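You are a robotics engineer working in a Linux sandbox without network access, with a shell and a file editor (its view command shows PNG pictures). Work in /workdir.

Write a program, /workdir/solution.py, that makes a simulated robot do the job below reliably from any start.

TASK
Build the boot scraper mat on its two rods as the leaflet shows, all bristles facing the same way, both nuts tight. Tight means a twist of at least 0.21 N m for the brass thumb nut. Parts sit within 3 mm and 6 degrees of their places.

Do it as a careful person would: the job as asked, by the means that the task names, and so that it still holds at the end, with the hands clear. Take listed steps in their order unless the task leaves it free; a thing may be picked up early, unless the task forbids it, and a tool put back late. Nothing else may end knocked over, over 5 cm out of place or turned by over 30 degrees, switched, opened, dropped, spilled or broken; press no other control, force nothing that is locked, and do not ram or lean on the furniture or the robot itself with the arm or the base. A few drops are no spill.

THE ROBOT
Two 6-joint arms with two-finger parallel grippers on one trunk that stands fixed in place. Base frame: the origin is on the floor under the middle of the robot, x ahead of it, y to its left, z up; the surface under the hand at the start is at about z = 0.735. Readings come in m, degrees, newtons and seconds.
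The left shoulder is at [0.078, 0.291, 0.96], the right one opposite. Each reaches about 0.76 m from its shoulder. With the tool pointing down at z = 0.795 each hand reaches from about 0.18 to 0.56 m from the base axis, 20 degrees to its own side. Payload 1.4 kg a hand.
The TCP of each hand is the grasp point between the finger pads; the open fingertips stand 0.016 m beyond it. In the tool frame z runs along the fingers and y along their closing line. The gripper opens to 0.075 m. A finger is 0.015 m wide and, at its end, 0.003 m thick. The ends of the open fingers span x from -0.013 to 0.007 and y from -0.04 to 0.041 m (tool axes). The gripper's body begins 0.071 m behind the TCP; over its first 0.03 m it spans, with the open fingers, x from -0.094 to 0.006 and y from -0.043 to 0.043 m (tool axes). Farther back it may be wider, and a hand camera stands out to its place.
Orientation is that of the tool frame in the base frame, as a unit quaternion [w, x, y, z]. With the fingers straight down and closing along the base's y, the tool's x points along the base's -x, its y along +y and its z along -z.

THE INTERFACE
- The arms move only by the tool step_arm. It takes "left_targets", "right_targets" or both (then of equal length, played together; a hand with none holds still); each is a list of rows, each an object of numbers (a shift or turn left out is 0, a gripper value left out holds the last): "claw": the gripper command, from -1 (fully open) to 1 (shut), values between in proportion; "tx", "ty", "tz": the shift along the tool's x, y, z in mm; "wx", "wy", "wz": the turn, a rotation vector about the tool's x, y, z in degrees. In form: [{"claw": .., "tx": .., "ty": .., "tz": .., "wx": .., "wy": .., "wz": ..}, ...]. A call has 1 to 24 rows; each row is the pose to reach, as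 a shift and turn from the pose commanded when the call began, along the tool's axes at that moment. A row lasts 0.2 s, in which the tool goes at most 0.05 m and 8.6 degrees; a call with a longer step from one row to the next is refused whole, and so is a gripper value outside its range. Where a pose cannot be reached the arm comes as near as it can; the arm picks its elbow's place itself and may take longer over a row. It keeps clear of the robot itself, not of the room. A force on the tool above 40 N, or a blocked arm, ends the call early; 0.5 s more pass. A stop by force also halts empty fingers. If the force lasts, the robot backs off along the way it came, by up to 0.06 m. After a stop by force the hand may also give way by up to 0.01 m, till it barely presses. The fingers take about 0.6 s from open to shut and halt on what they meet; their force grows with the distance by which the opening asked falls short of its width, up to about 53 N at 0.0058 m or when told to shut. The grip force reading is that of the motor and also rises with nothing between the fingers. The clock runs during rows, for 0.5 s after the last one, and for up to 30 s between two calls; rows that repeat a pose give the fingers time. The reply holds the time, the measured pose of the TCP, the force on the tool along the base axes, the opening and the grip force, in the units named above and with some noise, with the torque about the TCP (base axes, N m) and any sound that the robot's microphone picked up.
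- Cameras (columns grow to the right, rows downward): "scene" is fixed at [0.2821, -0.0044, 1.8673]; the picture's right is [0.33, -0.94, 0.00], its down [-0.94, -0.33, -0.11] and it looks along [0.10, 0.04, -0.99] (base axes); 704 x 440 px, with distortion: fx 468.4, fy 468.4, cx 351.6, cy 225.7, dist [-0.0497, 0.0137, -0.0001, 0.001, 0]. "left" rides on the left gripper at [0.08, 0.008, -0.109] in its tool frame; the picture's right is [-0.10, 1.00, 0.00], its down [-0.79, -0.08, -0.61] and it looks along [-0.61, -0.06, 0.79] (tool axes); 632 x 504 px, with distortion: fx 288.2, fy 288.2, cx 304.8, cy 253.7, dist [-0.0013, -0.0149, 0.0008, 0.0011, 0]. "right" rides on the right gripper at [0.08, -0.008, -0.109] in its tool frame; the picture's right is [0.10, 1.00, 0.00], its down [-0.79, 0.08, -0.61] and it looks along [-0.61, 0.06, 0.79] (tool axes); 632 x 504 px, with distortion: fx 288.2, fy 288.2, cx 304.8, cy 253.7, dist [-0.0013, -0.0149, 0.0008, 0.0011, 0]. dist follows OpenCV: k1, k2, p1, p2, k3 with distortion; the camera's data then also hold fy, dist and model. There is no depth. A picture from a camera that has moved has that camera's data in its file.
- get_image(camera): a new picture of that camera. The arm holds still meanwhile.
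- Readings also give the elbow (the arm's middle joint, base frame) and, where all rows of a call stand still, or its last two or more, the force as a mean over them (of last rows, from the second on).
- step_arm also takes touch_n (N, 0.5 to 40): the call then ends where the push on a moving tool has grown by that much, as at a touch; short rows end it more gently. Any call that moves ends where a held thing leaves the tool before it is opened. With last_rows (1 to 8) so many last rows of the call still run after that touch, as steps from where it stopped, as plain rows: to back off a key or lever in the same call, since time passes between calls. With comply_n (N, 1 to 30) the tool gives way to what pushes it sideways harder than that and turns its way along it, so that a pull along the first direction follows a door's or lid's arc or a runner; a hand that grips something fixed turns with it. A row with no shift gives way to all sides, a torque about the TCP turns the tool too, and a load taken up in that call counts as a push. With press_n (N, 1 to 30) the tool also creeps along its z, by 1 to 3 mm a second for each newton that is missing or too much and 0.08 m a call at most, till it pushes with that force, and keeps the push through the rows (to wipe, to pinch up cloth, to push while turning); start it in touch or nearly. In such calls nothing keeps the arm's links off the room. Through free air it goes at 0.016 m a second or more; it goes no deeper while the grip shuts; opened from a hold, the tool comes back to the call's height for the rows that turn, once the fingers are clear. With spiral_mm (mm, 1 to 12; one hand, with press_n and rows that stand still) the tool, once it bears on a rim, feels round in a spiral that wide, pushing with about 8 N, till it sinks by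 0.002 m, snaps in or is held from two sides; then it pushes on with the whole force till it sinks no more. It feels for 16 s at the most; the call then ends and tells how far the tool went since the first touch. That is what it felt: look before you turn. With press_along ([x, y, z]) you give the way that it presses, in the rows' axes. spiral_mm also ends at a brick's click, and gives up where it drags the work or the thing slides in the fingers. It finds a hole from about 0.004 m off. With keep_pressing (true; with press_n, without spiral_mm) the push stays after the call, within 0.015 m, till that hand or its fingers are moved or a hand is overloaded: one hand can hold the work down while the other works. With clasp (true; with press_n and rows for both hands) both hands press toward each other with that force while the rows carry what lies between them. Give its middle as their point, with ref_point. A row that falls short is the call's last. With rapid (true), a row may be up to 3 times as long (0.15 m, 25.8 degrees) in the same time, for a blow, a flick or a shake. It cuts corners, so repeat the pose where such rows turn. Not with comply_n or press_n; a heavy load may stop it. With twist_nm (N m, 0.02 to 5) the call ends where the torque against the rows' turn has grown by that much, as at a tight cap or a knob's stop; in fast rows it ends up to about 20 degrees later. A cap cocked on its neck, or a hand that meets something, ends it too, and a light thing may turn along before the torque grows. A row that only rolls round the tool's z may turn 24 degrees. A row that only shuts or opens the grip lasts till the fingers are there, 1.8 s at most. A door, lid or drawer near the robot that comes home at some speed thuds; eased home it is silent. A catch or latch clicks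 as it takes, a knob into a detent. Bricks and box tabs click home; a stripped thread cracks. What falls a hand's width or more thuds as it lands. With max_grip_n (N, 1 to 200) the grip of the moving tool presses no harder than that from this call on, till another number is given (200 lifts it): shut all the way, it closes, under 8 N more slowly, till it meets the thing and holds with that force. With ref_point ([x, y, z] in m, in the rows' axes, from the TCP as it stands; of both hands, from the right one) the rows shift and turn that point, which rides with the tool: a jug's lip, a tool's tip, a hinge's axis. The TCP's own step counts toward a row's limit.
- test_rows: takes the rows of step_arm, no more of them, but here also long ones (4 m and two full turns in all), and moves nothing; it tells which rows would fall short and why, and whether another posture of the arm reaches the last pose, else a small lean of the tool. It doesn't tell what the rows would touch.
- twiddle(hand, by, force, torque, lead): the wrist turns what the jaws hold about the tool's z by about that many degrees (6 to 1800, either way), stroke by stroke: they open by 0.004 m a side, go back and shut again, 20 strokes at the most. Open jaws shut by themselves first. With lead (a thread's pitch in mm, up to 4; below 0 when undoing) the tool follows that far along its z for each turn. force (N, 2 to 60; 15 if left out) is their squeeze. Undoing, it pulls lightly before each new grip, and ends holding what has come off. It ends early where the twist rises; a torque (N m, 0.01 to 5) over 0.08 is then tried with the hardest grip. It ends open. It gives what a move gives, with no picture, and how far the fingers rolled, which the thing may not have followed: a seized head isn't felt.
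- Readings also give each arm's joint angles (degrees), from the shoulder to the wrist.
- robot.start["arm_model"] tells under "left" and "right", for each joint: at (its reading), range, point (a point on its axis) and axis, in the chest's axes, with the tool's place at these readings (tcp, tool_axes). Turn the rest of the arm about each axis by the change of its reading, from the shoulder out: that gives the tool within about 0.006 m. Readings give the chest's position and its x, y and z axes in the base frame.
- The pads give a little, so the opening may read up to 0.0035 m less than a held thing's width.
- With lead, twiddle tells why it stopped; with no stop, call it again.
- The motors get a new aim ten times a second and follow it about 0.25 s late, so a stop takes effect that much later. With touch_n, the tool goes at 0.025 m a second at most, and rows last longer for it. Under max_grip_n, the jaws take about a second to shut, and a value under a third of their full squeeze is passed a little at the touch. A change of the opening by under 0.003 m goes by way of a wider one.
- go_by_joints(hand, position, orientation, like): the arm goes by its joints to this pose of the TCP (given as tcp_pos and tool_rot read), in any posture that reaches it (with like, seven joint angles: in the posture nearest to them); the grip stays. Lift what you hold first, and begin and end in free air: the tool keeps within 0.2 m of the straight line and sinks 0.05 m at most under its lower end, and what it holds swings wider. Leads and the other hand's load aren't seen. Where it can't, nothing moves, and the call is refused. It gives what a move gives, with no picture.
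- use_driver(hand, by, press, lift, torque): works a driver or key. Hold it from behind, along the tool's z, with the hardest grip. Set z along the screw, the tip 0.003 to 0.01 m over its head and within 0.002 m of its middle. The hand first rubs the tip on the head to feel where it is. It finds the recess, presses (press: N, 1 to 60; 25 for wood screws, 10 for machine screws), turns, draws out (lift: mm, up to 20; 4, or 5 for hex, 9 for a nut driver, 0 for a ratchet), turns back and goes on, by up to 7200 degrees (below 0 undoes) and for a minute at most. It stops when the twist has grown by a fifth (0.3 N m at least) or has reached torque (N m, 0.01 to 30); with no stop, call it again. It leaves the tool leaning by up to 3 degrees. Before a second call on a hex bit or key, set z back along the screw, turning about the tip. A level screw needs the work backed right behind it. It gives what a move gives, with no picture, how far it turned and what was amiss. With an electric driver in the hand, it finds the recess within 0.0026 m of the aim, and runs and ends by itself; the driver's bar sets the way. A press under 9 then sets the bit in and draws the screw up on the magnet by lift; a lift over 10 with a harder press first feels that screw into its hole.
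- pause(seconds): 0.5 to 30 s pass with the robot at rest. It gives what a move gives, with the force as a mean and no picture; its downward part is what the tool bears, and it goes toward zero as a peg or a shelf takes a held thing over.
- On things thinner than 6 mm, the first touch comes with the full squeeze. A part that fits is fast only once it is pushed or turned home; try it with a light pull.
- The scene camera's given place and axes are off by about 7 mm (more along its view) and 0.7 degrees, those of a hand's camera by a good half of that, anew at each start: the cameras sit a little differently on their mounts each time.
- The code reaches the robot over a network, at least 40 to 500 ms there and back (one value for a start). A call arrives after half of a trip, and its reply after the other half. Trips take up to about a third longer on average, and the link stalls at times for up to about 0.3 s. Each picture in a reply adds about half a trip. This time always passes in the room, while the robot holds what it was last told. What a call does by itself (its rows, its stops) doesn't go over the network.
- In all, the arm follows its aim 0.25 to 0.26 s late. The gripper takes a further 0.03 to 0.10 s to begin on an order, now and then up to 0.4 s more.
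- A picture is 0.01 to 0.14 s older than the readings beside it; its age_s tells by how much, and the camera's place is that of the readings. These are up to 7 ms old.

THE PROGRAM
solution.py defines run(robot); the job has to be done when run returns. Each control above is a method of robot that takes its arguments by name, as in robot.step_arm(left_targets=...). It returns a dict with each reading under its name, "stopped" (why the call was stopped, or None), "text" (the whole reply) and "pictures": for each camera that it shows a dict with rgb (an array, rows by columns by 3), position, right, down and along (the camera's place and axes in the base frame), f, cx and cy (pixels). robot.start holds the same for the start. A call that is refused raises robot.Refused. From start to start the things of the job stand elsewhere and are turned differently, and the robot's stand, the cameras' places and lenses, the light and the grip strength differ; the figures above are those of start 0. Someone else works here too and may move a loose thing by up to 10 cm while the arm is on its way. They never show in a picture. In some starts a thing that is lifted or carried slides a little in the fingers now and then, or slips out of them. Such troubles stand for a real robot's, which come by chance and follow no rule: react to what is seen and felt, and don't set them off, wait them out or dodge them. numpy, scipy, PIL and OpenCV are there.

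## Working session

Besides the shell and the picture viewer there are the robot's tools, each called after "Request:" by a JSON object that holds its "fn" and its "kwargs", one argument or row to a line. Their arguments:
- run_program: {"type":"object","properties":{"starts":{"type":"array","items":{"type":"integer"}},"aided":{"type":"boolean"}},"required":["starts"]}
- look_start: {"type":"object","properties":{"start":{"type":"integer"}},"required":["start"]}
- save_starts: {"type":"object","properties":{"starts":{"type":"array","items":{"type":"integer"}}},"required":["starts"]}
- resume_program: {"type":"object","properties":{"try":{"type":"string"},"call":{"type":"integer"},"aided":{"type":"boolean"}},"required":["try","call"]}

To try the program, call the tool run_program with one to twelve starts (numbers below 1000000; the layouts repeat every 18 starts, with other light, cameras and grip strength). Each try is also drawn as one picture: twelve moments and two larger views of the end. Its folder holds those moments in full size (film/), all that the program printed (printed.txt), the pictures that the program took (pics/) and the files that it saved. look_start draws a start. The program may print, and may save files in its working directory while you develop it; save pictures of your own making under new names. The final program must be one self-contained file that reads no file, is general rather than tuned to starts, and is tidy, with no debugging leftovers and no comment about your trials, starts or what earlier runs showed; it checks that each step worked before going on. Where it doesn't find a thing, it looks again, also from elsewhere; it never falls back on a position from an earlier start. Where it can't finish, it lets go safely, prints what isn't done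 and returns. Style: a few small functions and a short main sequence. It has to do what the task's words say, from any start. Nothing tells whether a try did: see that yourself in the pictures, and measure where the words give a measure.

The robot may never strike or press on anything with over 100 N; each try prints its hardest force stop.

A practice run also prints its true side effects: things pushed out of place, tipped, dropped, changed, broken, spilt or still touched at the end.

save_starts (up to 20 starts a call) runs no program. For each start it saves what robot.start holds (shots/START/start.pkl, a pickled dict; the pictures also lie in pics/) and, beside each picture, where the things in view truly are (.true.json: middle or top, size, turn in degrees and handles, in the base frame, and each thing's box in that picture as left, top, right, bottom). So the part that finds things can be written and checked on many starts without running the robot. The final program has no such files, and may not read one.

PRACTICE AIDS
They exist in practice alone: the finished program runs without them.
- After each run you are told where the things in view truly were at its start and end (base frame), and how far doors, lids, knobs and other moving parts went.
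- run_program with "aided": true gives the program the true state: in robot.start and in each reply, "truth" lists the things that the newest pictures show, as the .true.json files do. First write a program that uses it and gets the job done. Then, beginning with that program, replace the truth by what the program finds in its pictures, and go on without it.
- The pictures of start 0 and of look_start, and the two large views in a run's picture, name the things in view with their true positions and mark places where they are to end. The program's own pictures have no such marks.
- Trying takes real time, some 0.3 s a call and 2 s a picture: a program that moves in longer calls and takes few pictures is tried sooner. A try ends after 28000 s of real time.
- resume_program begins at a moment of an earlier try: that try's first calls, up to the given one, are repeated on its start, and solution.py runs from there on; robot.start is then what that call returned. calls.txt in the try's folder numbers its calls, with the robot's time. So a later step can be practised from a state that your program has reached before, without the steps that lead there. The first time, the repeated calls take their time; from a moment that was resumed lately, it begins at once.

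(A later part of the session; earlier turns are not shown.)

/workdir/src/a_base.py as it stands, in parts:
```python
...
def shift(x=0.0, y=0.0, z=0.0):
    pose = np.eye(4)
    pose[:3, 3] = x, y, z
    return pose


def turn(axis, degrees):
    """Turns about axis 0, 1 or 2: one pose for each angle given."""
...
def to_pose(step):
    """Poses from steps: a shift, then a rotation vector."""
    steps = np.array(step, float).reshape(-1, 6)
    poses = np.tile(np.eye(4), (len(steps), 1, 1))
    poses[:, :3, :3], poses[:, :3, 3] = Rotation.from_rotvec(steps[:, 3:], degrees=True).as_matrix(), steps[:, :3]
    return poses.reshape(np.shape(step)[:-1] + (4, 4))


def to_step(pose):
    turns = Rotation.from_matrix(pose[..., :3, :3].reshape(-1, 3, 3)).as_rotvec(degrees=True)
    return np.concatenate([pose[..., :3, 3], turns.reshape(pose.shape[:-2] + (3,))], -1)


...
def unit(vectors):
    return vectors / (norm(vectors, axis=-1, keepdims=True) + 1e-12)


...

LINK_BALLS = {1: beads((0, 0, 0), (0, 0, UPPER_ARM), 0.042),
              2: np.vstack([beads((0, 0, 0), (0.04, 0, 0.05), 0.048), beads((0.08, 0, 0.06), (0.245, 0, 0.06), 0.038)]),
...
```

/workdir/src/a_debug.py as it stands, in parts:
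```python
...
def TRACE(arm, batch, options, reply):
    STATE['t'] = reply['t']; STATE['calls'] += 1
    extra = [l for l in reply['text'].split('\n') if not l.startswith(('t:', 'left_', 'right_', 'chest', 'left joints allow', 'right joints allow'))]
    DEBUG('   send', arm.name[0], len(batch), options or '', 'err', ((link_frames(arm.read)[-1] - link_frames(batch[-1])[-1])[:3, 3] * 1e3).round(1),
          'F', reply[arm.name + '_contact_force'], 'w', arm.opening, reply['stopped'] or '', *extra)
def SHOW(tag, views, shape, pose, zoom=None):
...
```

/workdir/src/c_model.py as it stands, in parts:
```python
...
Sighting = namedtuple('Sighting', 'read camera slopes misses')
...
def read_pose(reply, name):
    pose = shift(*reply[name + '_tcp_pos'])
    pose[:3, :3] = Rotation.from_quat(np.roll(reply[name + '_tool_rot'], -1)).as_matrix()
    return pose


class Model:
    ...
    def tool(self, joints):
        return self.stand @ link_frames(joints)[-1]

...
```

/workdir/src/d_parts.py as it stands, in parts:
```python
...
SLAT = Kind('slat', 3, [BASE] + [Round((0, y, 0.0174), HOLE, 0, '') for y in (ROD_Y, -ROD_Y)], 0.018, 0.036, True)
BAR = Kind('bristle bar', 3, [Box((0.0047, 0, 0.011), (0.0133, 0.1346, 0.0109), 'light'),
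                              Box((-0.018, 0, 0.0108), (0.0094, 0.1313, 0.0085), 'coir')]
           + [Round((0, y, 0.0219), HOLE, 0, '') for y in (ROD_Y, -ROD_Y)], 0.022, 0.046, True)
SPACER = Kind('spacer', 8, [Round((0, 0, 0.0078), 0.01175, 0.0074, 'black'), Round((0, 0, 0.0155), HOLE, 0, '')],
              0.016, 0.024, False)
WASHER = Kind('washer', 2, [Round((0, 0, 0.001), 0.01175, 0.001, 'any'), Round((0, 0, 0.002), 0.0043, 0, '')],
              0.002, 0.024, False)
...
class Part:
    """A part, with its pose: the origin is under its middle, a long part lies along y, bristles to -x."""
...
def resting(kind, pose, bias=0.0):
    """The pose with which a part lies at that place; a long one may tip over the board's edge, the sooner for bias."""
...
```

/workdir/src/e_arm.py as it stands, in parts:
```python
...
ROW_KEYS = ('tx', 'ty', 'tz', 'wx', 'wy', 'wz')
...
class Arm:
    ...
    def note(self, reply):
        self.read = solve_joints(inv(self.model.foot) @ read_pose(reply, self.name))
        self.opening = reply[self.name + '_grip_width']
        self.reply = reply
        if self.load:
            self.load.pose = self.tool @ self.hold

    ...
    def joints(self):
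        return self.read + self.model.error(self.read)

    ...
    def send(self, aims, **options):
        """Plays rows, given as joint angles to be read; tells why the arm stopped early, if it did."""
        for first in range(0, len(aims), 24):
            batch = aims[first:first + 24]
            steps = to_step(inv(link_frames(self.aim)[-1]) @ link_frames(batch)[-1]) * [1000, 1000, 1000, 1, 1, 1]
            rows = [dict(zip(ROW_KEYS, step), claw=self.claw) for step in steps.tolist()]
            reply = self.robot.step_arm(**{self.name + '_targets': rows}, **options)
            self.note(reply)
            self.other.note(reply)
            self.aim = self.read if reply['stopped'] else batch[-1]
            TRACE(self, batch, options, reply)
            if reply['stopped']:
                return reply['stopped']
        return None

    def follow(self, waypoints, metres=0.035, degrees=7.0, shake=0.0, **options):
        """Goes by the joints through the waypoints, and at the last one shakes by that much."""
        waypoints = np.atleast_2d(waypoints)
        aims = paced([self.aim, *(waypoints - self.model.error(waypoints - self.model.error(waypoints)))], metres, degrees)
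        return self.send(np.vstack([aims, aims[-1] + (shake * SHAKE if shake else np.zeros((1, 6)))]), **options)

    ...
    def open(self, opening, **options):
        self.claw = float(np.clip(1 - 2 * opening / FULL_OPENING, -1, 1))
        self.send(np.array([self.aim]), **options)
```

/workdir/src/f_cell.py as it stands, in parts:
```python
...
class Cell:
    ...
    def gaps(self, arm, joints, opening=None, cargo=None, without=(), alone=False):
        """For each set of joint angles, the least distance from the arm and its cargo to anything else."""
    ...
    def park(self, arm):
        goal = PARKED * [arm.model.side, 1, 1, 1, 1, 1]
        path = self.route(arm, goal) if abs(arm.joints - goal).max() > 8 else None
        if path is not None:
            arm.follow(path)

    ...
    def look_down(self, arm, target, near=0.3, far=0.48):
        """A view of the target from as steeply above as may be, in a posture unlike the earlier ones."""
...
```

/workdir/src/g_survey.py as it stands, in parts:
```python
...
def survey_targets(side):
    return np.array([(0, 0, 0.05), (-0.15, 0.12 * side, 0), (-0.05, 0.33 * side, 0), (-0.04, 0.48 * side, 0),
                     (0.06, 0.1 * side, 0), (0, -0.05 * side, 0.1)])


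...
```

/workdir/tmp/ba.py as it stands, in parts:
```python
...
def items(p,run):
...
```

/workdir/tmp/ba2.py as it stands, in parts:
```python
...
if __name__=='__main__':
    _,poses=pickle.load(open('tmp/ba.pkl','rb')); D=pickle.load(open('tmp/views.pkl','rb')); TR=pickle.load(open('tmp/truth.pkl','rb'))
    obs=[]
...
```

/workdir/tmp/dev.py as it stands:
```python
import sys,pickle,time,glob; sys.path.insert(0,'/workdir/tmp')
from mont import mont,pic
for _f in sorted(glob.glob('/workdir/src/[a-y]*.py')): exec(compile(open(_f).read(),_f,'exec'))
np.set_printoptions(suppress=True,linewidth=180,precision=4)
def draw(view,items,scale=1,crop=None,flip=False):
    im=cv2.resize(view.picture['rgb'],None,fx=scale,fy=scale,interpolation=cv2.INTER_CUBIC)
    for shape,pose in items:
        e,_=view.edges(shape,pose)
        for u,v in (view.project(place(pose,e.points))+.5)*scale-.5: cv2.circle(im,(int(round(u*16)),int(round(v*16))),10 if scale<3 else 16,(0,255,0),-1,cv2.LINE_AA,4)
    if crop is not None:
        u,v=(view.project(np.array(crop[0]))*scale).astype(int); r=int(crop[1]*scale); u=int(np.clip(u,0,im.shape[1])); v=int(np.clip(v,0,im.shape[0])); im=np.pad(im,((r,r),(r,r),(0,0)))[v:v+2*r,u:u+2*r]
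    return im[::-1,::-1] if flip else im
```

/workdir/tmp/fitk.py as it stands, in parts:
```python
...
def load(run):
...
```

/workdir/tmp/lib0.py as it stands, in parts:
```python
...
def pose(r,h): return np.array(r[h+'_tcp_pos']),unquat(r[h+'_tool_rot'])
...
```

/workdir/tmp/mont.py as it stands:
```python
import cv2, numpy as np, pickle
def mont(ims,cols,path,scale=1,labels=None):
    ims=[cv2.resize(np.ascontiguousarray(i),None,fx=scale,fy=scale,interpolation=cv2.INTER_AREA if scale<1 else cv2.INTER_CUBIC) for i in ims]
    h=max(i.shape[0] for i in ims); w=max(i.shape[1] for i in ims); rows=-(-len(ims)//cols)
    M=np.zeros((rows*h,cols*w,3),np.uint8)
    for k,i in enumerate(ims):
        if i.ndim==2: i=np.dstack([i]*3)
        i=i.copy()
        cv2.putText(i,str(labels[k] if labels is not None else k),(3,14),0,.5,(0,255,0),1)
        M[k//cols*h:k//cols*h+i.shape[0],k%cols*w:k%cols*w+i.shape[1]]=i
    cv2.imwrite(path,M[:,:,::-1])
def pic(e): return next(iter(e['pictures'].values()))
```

Request:
{"fn": "run_program", "kwargs": {
  "starts": [0,5,7,17]
}}

```text
start 0: the program ran to its end; ended at 17 s after 8 calls; force stops 0; side effects: none; picture: runs/006_start0/film.png
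truly, at the start (base frame, m): coir bristle bar middle [0.441, 0.174, 0.758], turned 0.0 degrees; black spacer middle [0.369, -0.096, 0.755], turned -55.0 degrees; black spacer middle [0.405, -0.018, 0.755], turned 128.0 degrees; dark wooden slat middle [0.442, -0.245, 0.756], turned 0.0 degrees; black spacer middle [0.319, -0.116, 0.755], turned 42.0 degrees; black spacer middle [0.278, -0.261, 0.755], turned -95.0 degrees; coir bristle bar middle [0.441, 0.251, 0.758], turned 0.0 degrees; black spacer middle [0.313, -0.051, 0.755], turned -15.0 degrees; black spacer middle [0.275, 0.071, 0.755], turned -69.0 degrees; dark wooden slat middle [0.442, -0.315, 0.756], turned 0.0 degrees; black spacer middle [0.536, 0.048, 0.755], turned 137.0 degrees; black spacer middle [0.281, 0.003, 0.755], turned 103.0 degrees; coir bristle bar middle [0.441, 0.328, 0.758], turned 0.0 degrees; dark wooden slat middle [0.447, -0.429, 0.756], turned 178.0 degrees; wide washer middle [0.321, 0.107, 0.76], turned 90.0 degrees; wide washer middle [0.386, 0.107, 0.76], turned 90.0 degrees
truly, at the end (base frame, m): coir bristle bar middle [0.441, 0.174, 0.758], turned 0.0 degrees; black spacer middle [0.369, -0.096, 0.755], turned -55.0 degrees; black spacer middle [0.405, -0.018, 0.755], turned 128.0 degrees; dark wooden slat middle [0.442, -0.245, 0.756], turned 0.0 degrees; black spacer middle [0.319, -0.116, 0.755], turned 42.0 degrees; black spacer middle [0.278, -0.261, 0.755], turned -95.0 degrees; coir bristle bar middle [0.441, 0.251, 0.758], turned 0.0 degrees; black spacer middle [0.313, -0.051, 0.755], turned -15.0 degrees; black spacer middle [0.275, 0.071, 0.755], turned -69.0 degrees; dark wooden slat middle [0.442, -0.315, 0.756], turned 0.0 degrees; black spacer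 middle [0.536, 0.048, 0.755], turned 137.0 degrees; black spacer middle [0.281, 0.003, 0.755], turned 103.0 degrees; coir bristle bar middle [0.441, 0.328, 0.758], turned 0.0 degrees; dark wooden slat middle [0.447, -0.429, 0.756], turned 178.0 degrees; wide washer middle [0.321, 0.107, 0.76], turned 90.0 degrees; wide washer middle [0.386, 0.107, 0.76], turned 90.0 degrees
[3, 3, 8, 2, 2] [array([ 0.4833, -0.0318,  0.747 ]), array([ 0.4809, -0.0653,  0.7462])]

start 5: the program ran to its end; ended at 22 s after 10 calls; force stops 0; side effects: none; picture: runs/006_start5/film.png
truly, at the start (base frame, m): coir bristle bar middle [0.441, 0.024, 0.758], turned 0.0 degrees; black spacer middle [0.534, -0.206, 0.755], turned -36.0 degrees; black spacer middle [0.286, -0.126, 0.755], turned -150.0 degrees; dark wooden slat middle [0.441, -0.395, 0.756], turned 0.0 degrees; black spacer middle [0.281, -0.046, 0.755], turned -151.0 degrees; black spacer middle [0.521, -0.133, 0.755], turned -89.0 degrees; coir bristle bar middle [0.441, 0.101, 0.758], turned 0.0 degrees; black spacer middle [0.425, -0.285, 0.755], turned -74.0 degrees; black spacer middle [0.401, -0.106, 0.755], turned -158.0 degrees; dark wooden slat middle [0.441, -0.465, 0.756], turned 0.0 degrees; black spacer middle [0.279, -0.198, 0.755], turned -174.0 degrees; black spacer middle [0.325, -0.246, 0.755], turned 99.0 degrees; coir bristle bar middle [0.441, 0.178, 0.758], turned 0.0 degrees; dark wooden slat middle [0.441, -0.535, 0.756], turned 0.0 degrees; wide washer middle [0.321, -0.043, 0.76], turned 90.0 degrees; wide washer middle [0.386, -0.043, 0.76], turned 90.0 degrees
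truly, at the end (base frame, m): coir bristle bar middle [0.441, 0.024, 0.758], turned 0.0 degrees; black spacer middle [0.534, -0.206, 0.755], turned -36.0 degrees; black spacer middle [0.286, -0.126, 0.755], turned -150.0 degrees; dark wooden slat middle [0.441, -0.395, 0.756], turned 0.0 degrees; black spacer middle [0.281, -0.046, 0.755], turned -151.0 degrees; black spacer middle [0.521, -0.133, 0.755], turned -89.0 degrees; coir bristle bar middle [0.441, 0.101, 0.758], turned 0.0 degrees; black spacer middle [0.425, -0.285, 0.755], turned -74.0 degrees; black spacer middle [0.401, -0.106, 0.755], turned -158.0 degrees; dark wooden slat middle [0.441, -0.465, 0.756], turned 0.0 degrees; black spacer middle [0.279, -0.198, 0.755], turned -174.0 degrees; black spacer middle [0.325, -0.246, 0.755], turned 99.0 degrees; coir bristle bar middle [0.441, 0.178, 0.758], turned 0.0 degrees; dark wooden slat middle [0.441, -0.535, 0.756], turned 0.0 degrees; wide washer middle [0.321, -0.043, 0.76], turned 90.0 degrees; wide washer middle [0.386, -0.043, 0.76], turned 90.0 degrees
[3, 3, 8, 2, 2] [array([ 0.4731, -0.1975,  0.7469]), array([ 0.4832, -0.1875,  0.7472])]

start 7: the program ran to its end; ended at 18 s after 8 calls; force stops 0; side effects: none; picture: runs/006_start7/film.png
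truly, at the start (base frame, m): coir bristle bar middle [0.342, 0.124, 0.758], turned 0.0 degrees; black spacer middle [0.244, -0.154, 0.755], turned -6.0 degrees; black spacer middle [0.181, -0.154, 0.755], turned -38.0 degrees; dark wooden slat middle [0.341, -0.295, 0.756], turned 0.0 degrees; black spacer middle [0.29, -0.151, 0.755], turned -168.0 degrees; black spacer middle [0.431, -0.115, 0.755], turned 78.0 degrees; coir bristle bar middle [0.342, 0.201, 0.758], turned 0.0 degrees; black spacer middle [0.246, -0.1, 0.755], turned 160.0 degrees; black spacer middle [0.208, -0.236, 0.755], turned 136.0 degrees; dark wooden slat middle [0.341, -0.365, 0.756], turned 0.0 degrees; black spacer middle [0.287, -0.053, 0.755], turned -112.0 degrees; black spacer middle [0.177, -0.078, 0.755], turned -157.0 degrees; coir bristle bar middle [0.313, 0.328, 0.756], turned 155.0 degrees; dark wooden slat middle [0.341, -0.435, 0.756], turned 0.0 degrees; wide washer middle [0.222, 0.057, 0.76], turned 90.0 degrees; wide washer middle [0.287, 0.057, 0.76], turned 90.0 degrees
truly, at the end (base frame, m): coir bristle bar middle [0.342, 0.124, 0.758], turned 0.0 degrees; black spacer middle [0.244, -0.154, 0.755], turned -6.0 degrees; black spacer middle [0.181, -0.154, 0.755], turned -38.0 degrees; dark wooden slat middle [0.341, -0.295, 0.756], turned 0.0 degrees; black spacer middle [0.29, -0.151, 0.755], turned -168.0 degrees; black spacer middle [0.431, -0.115, 0.755], turned 78.0 degrees; coir bristle bar middle [0.342, 0.201, 0.758], turned 0.0 degrees; black spacer middle [0.246, -0.1, 0.755], turned 160.0 degrees; black spacer middle [0.208, -0.236, 0.755], turned 136.0 degrees; dark wooden slat middle [0.341, -0.365, 0.756], turned 0.0 degrees; black spacer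 middle [0.287, -0.053, 0.755], turned -112.0 degrees; black spacer middle [0.177, -0.078, 0.755], turned -157.0 degrees; coir bristle bar middle [0.313, 0.328, 0.756], turned 155.0 degrees; dark wooden slat middle [0.341, -0.435, 0.756], turned 0.0 degrees; wide washer middle [0.222, 0.057, 0.76], turned 90.0 degrees; wide washer middle [0.287, 0.057, 0.76], turned 90.0 degrees
[3, 3, 6, 2, 2] [array([ 0.3899, -0.0853,  0.7472]), array([ 0.3861, -0.0831,  0.7472])]

start 17: the program ran to its end; ended at 20 s after 12 calls; force stops 0; side effects: none; picture: runs/006_start17/film.png
truly, at the start (base frame, m): coir bristle bar middle [0.541, 0.224, 0.758], turned 0.0 degrees; black spacer middle [0.631, 0.013, 0.755], turned -160.0 degrees; black spacer middle [0.489, 0.105, 0.755], turned 117.0 degrees; dark wooden slat middle [0.542, -0.195, 0.756], turned 0.0 degrees; black spacer middle [0.636, 0.061, 0.755], turned 172.0 degrees; black spacer middle [0.418, -0.318, 0.755], turned -102.0 degrees; coir bristle bar middle [0.541, 0.301, 0.758], turned 0.0 degrees; black spacer middle [0.401, 0.094, 0.755], turned 169.0 degrees; black spacer middle [0.515, 0.051, 0.755], turned -156.0 degrees; dark wooden slat middle [0.542, -0.265, 0.756], turned 0.0 degrees; black spacer middle [0.487, -0.013, 0.755], turned 90.0 degrees; black spacer middle [0.398, -0.147, 0.755], turned 28.0 degrees; coir bristle bar middle [0.538, 0.452, 0.746], turned -179.0 degrees; dark wooden slat middle [0.57, -0.41, 0.752], turned 15.0 degrees; wide washer middle [0.421, 0.157, 0.76], turned 90.0 degrees; wide washer middle [0.486, 0.157, 0.76], turned 90.0 degrees
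truly, at the end (base frame, m): coir bristle bar middle [0.541, 0.224, 0.758], turned 0.0 degrees; black spacer middle [0.631, 0.013, 0.755], turned -160.0 degrees; black spacer middle [0.489, 0.105, 0.755], turned 117.0 degrees; dark wooden slat middle [0.542, -0.195, 0.756], turned 0.0 degrees; black spacer middle [0.636, 0.061, 0.755], turned 172.0 degrees; black spacer middle [0.418, -0.318, 0.755], turned -102.0 degrees; coir bristle bar middle [0.541, 0.301, 0.758], turned 0.0 degrees; black spacer middle [0.401, 0.094, 0.755], turned 169.0 degrees; black spacer middle [0.515, 0.051, 0.755], turned -156.0 degrees; dark wooden slat middle [0.542, -0.265, 0.756], turned 0.0 degrees; black spacer middle [0.487, -0.013, 0.755], turned 90.0 degrees; black spacer middle [0.398, -0.147, 0.755], turned 28.0 degrees; coir bristle bar middle [0.538, 0.452, 0.746], turned -179.0 degrees; dark wooden slat middle [0.57, -0.41, 0.752], turned 15.0 degrees; wide washer middle [0.421, 0.157, 0.76], turned 90.0 degrees; wide washer middle [0.486, 0.157, 0.76], turned 90.0 degrees
[3, 2, 8, 2, 2] [array([0.5864, 0.0182, 0.7467]), array([0.5834, 0.0186, 0.7478])]
```

```bash
cd /workdir && cut -c1-220 runs/006_start7/debug.txt | head -40; ls -la --time-style=full-iso runs/006_start*/debug.txt runs/006_start*/solution.py; cat runs/006_start7/calls.txt; nproc; uptime
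```

```text
[1 1s r2]    send l 3  err [-0.4 -1.7 -3.6] F [0.2, -0.2, 0.7] w 0.075 
[2 3s r4]    send r 3  err [ 0.3 -0.1 -2.7] F [0.8, 0.5, 0.9] w 0.075 
[3 4s r5]    send l 2  err [ 0.4 -1.1  0.1] F [-1.0, 0.3, 0.4] w 0.075 
[3 4s r9] fixture left [(0.83, array([-72.9, -69.4, -15.6,   1.8,   2.5,   1.1])), (0.15, array([-215.6, -341.6,    7.9,    0.2,   -0.9,    5.2])), (0.13, array([-221. , -292.3,   -0.9,    2.4,   -1. ,    4.9]))]
[3 4s r9]    show v001_first.jpg
[4 8s r12]    send r 2  err [-0.2 -0.  -0.5] F [0.4, 0.5, 1.2] w 0.075 
[4 8s r16] fixture right [(0.82, array([-77.1, -94.8, -11.8,  -1.4,   2. ,   0.4])), (0.25, array([-81.1,  41.1,  -9.4,  -0.1,   2.6,   1.4])), (0.18, array([-71.8,  50. ,  -5.7,  -5.5,  -2. ,  -7.2]))]
[4 8s r17]    show v002_first.jpg
[5 13s r20]    send r 8  err [ 0.9 -2.9  2.8] F [-0.2, -0.3, 0.8] w 0.075 
[5 13s r21] mount 0.78 [ 0.3 -1.6 -6. ] [ 0.1 -0.1 -0.6]
[6 18s r26]    send l 13  err [3.6 1.7 1.6] F [1.2, 0.4, 1.3] w 0.075 
[6 18s r28] mount 0.9 [ 1.7  0.6 -5.6] [-0.1  0.2 -1.4]
[6 18s r28] fix left 0.83 [-0.1  0.1 -0.1  0.   0.   0. ]
[6 18s r28]    show v003_fix.jpg
[6 18s r29] fix right 0.82 [-0.1 -0.  -0.  -0.   0.   0. ]
[6 18s r29]    show v004_fix.jpg
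[6 18s r33] bristle bar 0.7 0.78 0.89 True [-35.1 290.8   0.5   0.3   0.   90.1]
[6 18s r33] bristle bar 0.68 0.77 0.89 True [-34.9 214.1   0.    0.1  -0.   90. ]
[6 18s r33] bristle bar 0.56 0.75 0.75 True [ -65.   407.9   -0.9   -4.2   -8.2 -115.6]
[6 18s r33] bristle bar 0.09 0.35 0.26 False [ -18.   389.5    0.4   -0.1   -0.2 -112.2]
[6 18s r33] bristle bar 0.09 0.22 0.4 False [-35.6 178.8   0.8   1.3   1.9 -89.9]
[6 18s r33] bristle bar 0.08 0.33 0.23 False [  -6.4  385.     0.9    0.5    0.2 -112.1]
[6 18s r33] bristle bar 0.05 0.3 0.18 False [   6.8  378.9    1.    -1.    -0.6 -112.2]
[6 18s r35] slat 0.82 0.84 0.97 True [ -34.9 -349.1   -0.3    1.    -0.8   90. ]
[6 18s r35] slat 0.82 0.84 0.97 False [ -34.9 -349.1   -0.3    1.    -0.8   90. ]
[6 18s r35] slat 0.81 0.83 0.97 True [ -35.  -279.2   -0.1    0.6   -0.6   90. ]
[6 18s r35] slat 0.81 0.84 0.96 False [ -34.8 -349.1   -0.3    1.    -0.8   90. ]
[6 18s r35] slat 0.77 0.81 0.95 True [ -34.8 -209.2    0.2    0.8   -0.6   90. ]
[6 18s r35] slat 0.2 0.45 0.44 False [  79.8 -278.4    0.3    0.    -0.4   90.5]
[6 18s r35] slat 0.16 0.45 0.36 False [  85.  -349.2   -0.5    0.6   -0.7   90. ]
[6 18s r36] spacer 0.88 0.92 0.96 True [-86.  -65.8  -0.    0.2  -0.4  -0. ]
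[6 18s r36] spacer 0.79 0.88 0.9 True [-89.1  32.2   0.1   0.3  -0.1  -0. ]
[6 18s r36] spacer 0.75 0.86 0.88 True [ 54.6 -29.6  -0.4   0.1   0.2   0. ]
[6 18s r36] spacer 0.68 0.73 0.93 True [-132.3  -68.8    0.     0.     0.1    0. ]
[6 18s r36] spacer 0.59 0.69 0.86 True [-130.   -15.1   -0.2    0.1    0.2    0. ]
[6 18s r36] spacer 0.24 0.5 0.49 True [149.1 554.3 -11.9  -0.    0.    0. ]
[6 18s r36] spacer 0.21 0.61 0.34 False [-169.  -271.8    0.1    0.1    0.1    0. ]
[6 18s r36] spacer 0.14 0.43 0.33 True [-159.  -234.4   -0.2   -0.1   -0.    -0. ]
[6 18s r36] spacer 0.09 0.39 0.23 True [-166.8 -158.8    0.     0.1    0.     0. ]
[6 18s r36] spacer 0.08 0.49 0.17 True [-193.4  -76.     0.1    0.1   -0.     0. ]
-rw-r--r-- 1 agent agent  3633 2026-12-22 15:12:09.236163024 +0000 runs/006_start0/debug.txt
-rw-r--r-- 1 agent agent 54193 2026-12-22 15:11:31.474189067 +0000 runs/006_start0/solution.py
-rw-r--r-- 1 agent agent  4184 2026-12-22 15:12:22.928163525 +0000 runs/006_start17/debug.txt
-rw-r--r-- 1 agent agent 54193 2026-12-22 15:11:36.108700800 +0000 runs/006_start17/solution.py
-rw-r--r-- 1 agent agent  3965 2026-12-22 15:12:20.788163447 +0000 runs/006_start5/debug.txt
-rw-r--r-- 1 agent agent 54193 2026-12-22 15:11:35.061095983 +0000 runs/006_start5/solution.py
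-rw-r--r-- 1 agent agent  3895 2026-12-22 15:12:12.864163157 +0000 runs/006_start7/debug.txt
-rw-r--r-- 1 agent agent 54193 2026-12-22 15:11:35.219612673 +0000 runs/006_start7/solution.py
1 1.4 s step_arm
2 3.0 s step_arm
3 4.4 s step_arm
4 4.8 s get_image
5 7.9 s step_arm
6 8.4 s get_image
7 12.8 s step_arm
8 17.6 s step_arm
2
 15:12:43 up  1:04,  0 users,  load average: 1.10, 0.49, 0.27
```

```bash
cd /workdir && sed -i 's/LINK_BALLS = {1: beads((0, 0, 0), (0, 0, UPPER_ARM), 0.042),/LINK_BALLS = {1: beads((0, 0, 0.035), (0, 0, UPPER_ARM), 0.042, 7),/' src/a_base.py && cat > tmp/fake.py <<'E'
from dev import *
TR=pickle.load(open('tmp/truth.pkl','rb'))
class Fake:
    """kinematic stand-in: the arm is where it is told"""
    def __init__(s,start):
        s.start=pickle.load(open(f'shots/{start}/start.pkl','rb')); s.pose={h:read_pose(s.start,h) for h in('left','right')}; s.w={'left':.075,'right':.075}; s.t=0; s.n=0; s.held={'left':0,'right':0}
    def reply(s):
        r={'stopped':None,'text':'','t':s.t}
        for h,T in s.pose.items(): r.update({h+'_tcp_pos':T[:3,3],h+'_tool_rot':np.roll(Rotation.from_matrix(T[:3,:3]).as_quat(),1),h+'_grip_width':s.w[h],h+'_contact_force':[0,0,0]})
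        return r
    def step_arm(s,**k):
        for h in s.pose:
            rows=k.get(h+'_targets')
            if rows:
                assert len(rows)<=24
                P=to_pose([[0]*6]+[[r[x]/(1e3 if x[0]=='t' else 1) for x in ROW_KEYS] for r in rows]); d=to_step(inv(P[:-1])@P[1:])
                assert norm(d[:,:3],axis=1).max()<.05 and norm(d[:,3:],axis=1).max()<8.6,d
                s.pose[h]=s.pose[h]@P[-1]; s.w[h]=max(.0375*(1-rows[-1]['claw']),s.held[h]); s.t+=.2*len(rows)+.6; s.n+=1
        return s.reply()
def fake_cell(start):
    robot=Fake(start); cell=Cell(robot); x0,y0,ts=TR[start]
    for a in cell.arms: a.model.fixture=shift(x0,y0,.747)
    K={'bar':BAR,'slat':SLAT,'spacer':SPACER,'washer':WASHER}
    for t in ts:
        k=K[t['name'].split()[-1]]; T=shift(t['centre'][0]-x0,t['centre'][1]-y0)@turn(2,t['yaw']+90)@shift(.005*(k is BAR))
        cell.parts.append(Part(k,resting(k,T)))
    return cell
E
cat > tmp/t2.py <<'E'
from fake import *
import dev; dev.TRACE=lambda *a:None
for s in (0,5,7,17):
    cell=fake_cell(s); cell.parts=[]
    def look(arm):
        arm.model.sightings.append(Sighting(arm.read,0,0,0)); c=arm.tool@arm.model.mount
        print('   ',arm.name,tg,'eye',c[:3,3].round(2),'elev %.0f'%np.degrees(np.arcsin(unit(c[:3,3]-tg)[2])),arm.joints.round(),'t %.0f'%cell.robot.t); return 0
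    cell.look=look; t=time.time()
    for arm in cell.arms: arm.follow(arm.joints+[0,-10,0,0,0,0])
    print(s,[cell.gaps(a,a.joints[None]) for a in cell.arms])
    for arm in cell.arms:
        cell.park(arm.other)
        for tg in survey_targets(arm.model.side):
            if not cell.look_down(arm,tg): print('none',tg)
    print(time.time()-t)
E
python3 tmp/t2.py
```

```text
0 [array([0.0177]), array([0.0253])]
    left [0.   0.   0.05] eye [-0.03  0.04  0.43] elev 83 [-21.  40. -47.  73. -19. -98.] t 8
    left [-0.15  0.12  0.  ] eye [-0.17  0.09  0.44] elev 86 [ -21.    2.    2.   72.  -17. -105.] t 10
    left [-0.05  0.33  0.  ] eye [-0.15  0.27  0.42] elev 75 [ 10.   8. -13.  80.  -6. -58.] t 13
    left [-0.04  0.48  0.  ] eye [-0.19  0.48  0.39] elev 69 [ 18.  19. -20.  79.  16.  22.] t 16
    left [0.06 0.1  0.  ] eye [-0.02  0.22  0.41] elev 71 [-34.  16. -16.  65.   3.  87.] t 20
    left [ 0.   -0.05  0.1 ] eye [-0.13  0.06  0.45] elev 65 [-63.  25. -30.  61.  24.  67.] t 22
    right [0.   0.   0.05] eye [-0.02  0.01  0.43] elev 86 [ 19.  35. -40.  80.  18. 106.] t 31
    right [-0.15 -0.12  0.  ] eye [-0.11 -0.14  0.43] elev 84 [-2.  8. -2. 73. 24. 84.] t 33
    right [-0.05 -0.33  0.  ] eye [-0.2  -0.33  0.39] elev 69 [-36.   7.  -2.  71.  31.  27.] t 35
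    right [-0.04 -0.48  0.  ] eye [-0.11 -0.41  0.42] elev 77 [ -7.  25. -27.  76. -23. -49.] t 39
    right [ 0.06 -0.1   0.  ] eye [ 0.03 -0.26  0.41] elev 69 [ 18.  31. -38.  73.  -5. -81.] t 42
    right [0.   0.05 0.1 ] eye [-0.02 -0.07  0.4 ] elev 69 [ 43.  14.  -4.  36.  -5. -92.] t 44
0.45789241790771484
5 [array([0.0245]), array([0.057])]
    left [0.   0.   0.05] eye [-0.14  0.08  0.41] elev 66 [ -41.   35.  -38.   72.  -10. -104.] t 7
    left [-0.15  0.12  0.  ] eye [-0.26  0.18  0.4 ] elev 73 [-45.  28. -32.  76. -20. -48.] t 10
    left [-0.05  0.33  0.  ] eye [-0.06  0.42  0.43] elev 78 [ 11.  14. -10.  80. -25. -89.] t 13
    left [-0.04  0.48  0.  ] eye [-0.08  0.4   0.4 ] elev 77 [  4.  25. -28.  80.  -9. -57.] t 16
    left [0.06 0.1  0.  ] eye [-0.01  0.27  0.4 ] elev 65 [-43.  37. -47.  76.   3.  76.] t 22
    left [ 0.   -0.05  0.1 ] eye [-0.01  0.15  0.47] elev 61 [-51.  35. -53.  59. -10.  95.] t 24
    right [0.   0.   0.05] eye [-0.08 -0.    0.4 ] elev 77 [ 36.  29. -31.  72. -27. -42.] t 35
    right [-0.15 -0.12  0.  ] eye [-0.19 -0.19  0.42] elev 79 [ 13.  -8.   6.  78. -10. -61.] t 37
    right [-0.05 -0.33  0.  ] eye [-0.06 -0.37  0.43] elev 84 [ -18.   21.  -20.   76.  -14. -103.] t 39
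    right [-0.04 -0.48  0.  ] eye [-0.16 -0.4   0.4 ] elev 70 [-31.  29. -34.  71. -17. -51.] t 42
    right [ 0.06 -0.1   0.  ] eye [-0.07 -0.17  0.4 ] elev 70 [ 10.  19. -22.  77.  -2. -63.] t 45
    right [0.   0.05 0.1 ] eye [-0.02 -0.06  0.49] elev 74 [  23.    6.  -20.   74.   10. -109.] t 48
0.4299628734588623
7 [array([0.0273]), array([0.0202])]
    left [0.   0.   0.05] eye [-0.02  0.03  0.43] elev 85 [ -33.   30.  -31.   69.  -17. -101.] t 7
    left [-0.15  0.12  0.  ] eye [-0.17  0.12  0.41] elev 87 [-34.  -4.  13.  60. -20. -87.] t 9
    left [-0.05  0.33  0.  ] eye [-0.15  0.28  0.43] elev 75 [  5. -20.  14.  71. -15. -65.] t 11
    left [-0.04  0.48  0.  ] eye [0.03 0.38 0.43] elev 74 [  18.    1.   -8.   80.    6. -106.] t 14
    left [0.06 0.1  0.  ] eye [-0.03  0.21  0.42] elev 72 [ -8.  14.  -8.  71. -25. -77.] t 17
    left [ 0.   -0.05  0.1 ] eye [-0.06 -0.05  0.44] elev 80 [ -45.   39.  -50.   74.  -10. -109.] t 19
    right [0.   0.   0.05] eye [-0.11 -0.04  0.41] elev 72 [15.  6. -3. 73. 19. 57.] t 27
    right [-0.15 -0.12  0.  ] eye [-0.16 -0.1   0.42] elev 87 [ -4. -17.  21.  80.  25.  67.] t 28
    right [-0.05 -0.33  0.  ] eye [-0.01 -0.27  0.4 ] elev 80 [-34.  -3.   5.  76.  -0.  98.] t 31
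    right [-0.04 -0.48  0.  ] eye [-0.07 -0.34  0.4 ] elev 70 [-45.  14. -16.  80.   2.  48.] t 33
    right [ 0.06 -0.1   0.  ] eye [ 0.09 -0.14  0.42] elev 84 [ -8.  19. -10.  75.  26. 104.] t 36
    right [0.   0.05 0.1 ] eye [0.01 0.07 0.42] elev 87 [ 23.  21. -19.  76.  15. 106.] t 38
0.45543670654296875
17 [array([0.0192]), array([0.0139])]
    left [0.   0.   0.05] eye [-0.17  0.05  0.41] elev 64 [-52.  36. -39.  60.  33.  56.] t 8
    left [-0.15  0.12  0.  ] eye [-0.26  0.22  0.44] elev 71 [-42.  -2.  -3.  78.  13.  60.] t 10
    left [-0.05  0.33  0.  ] eye [-0.17  0.39  0.45] elev 74 [-4.  4. -9. 62.  3. 86.] t 13
    left [-0.04  0.48  0.  ] eye [-0.15  0.55  0.41] elev 73 [ 19.  39. -49.  77.  11.  73.] t 15
    left [0.06 0.1  0.  ] eye [-0.06  0.17  0.43] elev 72 [-31.  36. -45.  62.  13.  78.] t 18
    left [ 0.   -0.05  0.1 ] eye [-0.08  0.03  0.46] elev 72 [-45.  41. -58.  67.   8.  89.] t 20
    right [0.   0.   0.05] eye [-0.2  -0.05  0.45] elev 62 [ 22.  21. -31.  62.   9.  78.] t 30
    right [-0.15 -0.12  0.  ] eye [-0.23 -0.23  0.44] elev 73 [-10.  -1.   6.  77.  27.  89.] t 32
    right [-0.05 -0.33  0.  ] eye [-0.1  -0.24  0.43] elev 76 [ -6.  16. -20.  66.  -1.  97.] t 34
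    right [-0.04 -0.48  0.  ] eye [-0.15 -0.4   0.4 ] elev 70 [-32.  24. -24.  74.  10.  68.] t 36
    right [ 0.06 -0.1   0.  ] eye [ 0.01 -0.24  0.45] elev 72 [  19.   32.  -42.   63.   12. -110.] t 44
    right [0.   0.05 0.1 ] eye [-0.08 -0.13  0.42] elev 58 [ 38.  37. -49.  70.  -3. -81.] t 45
0.4510223865509033
```

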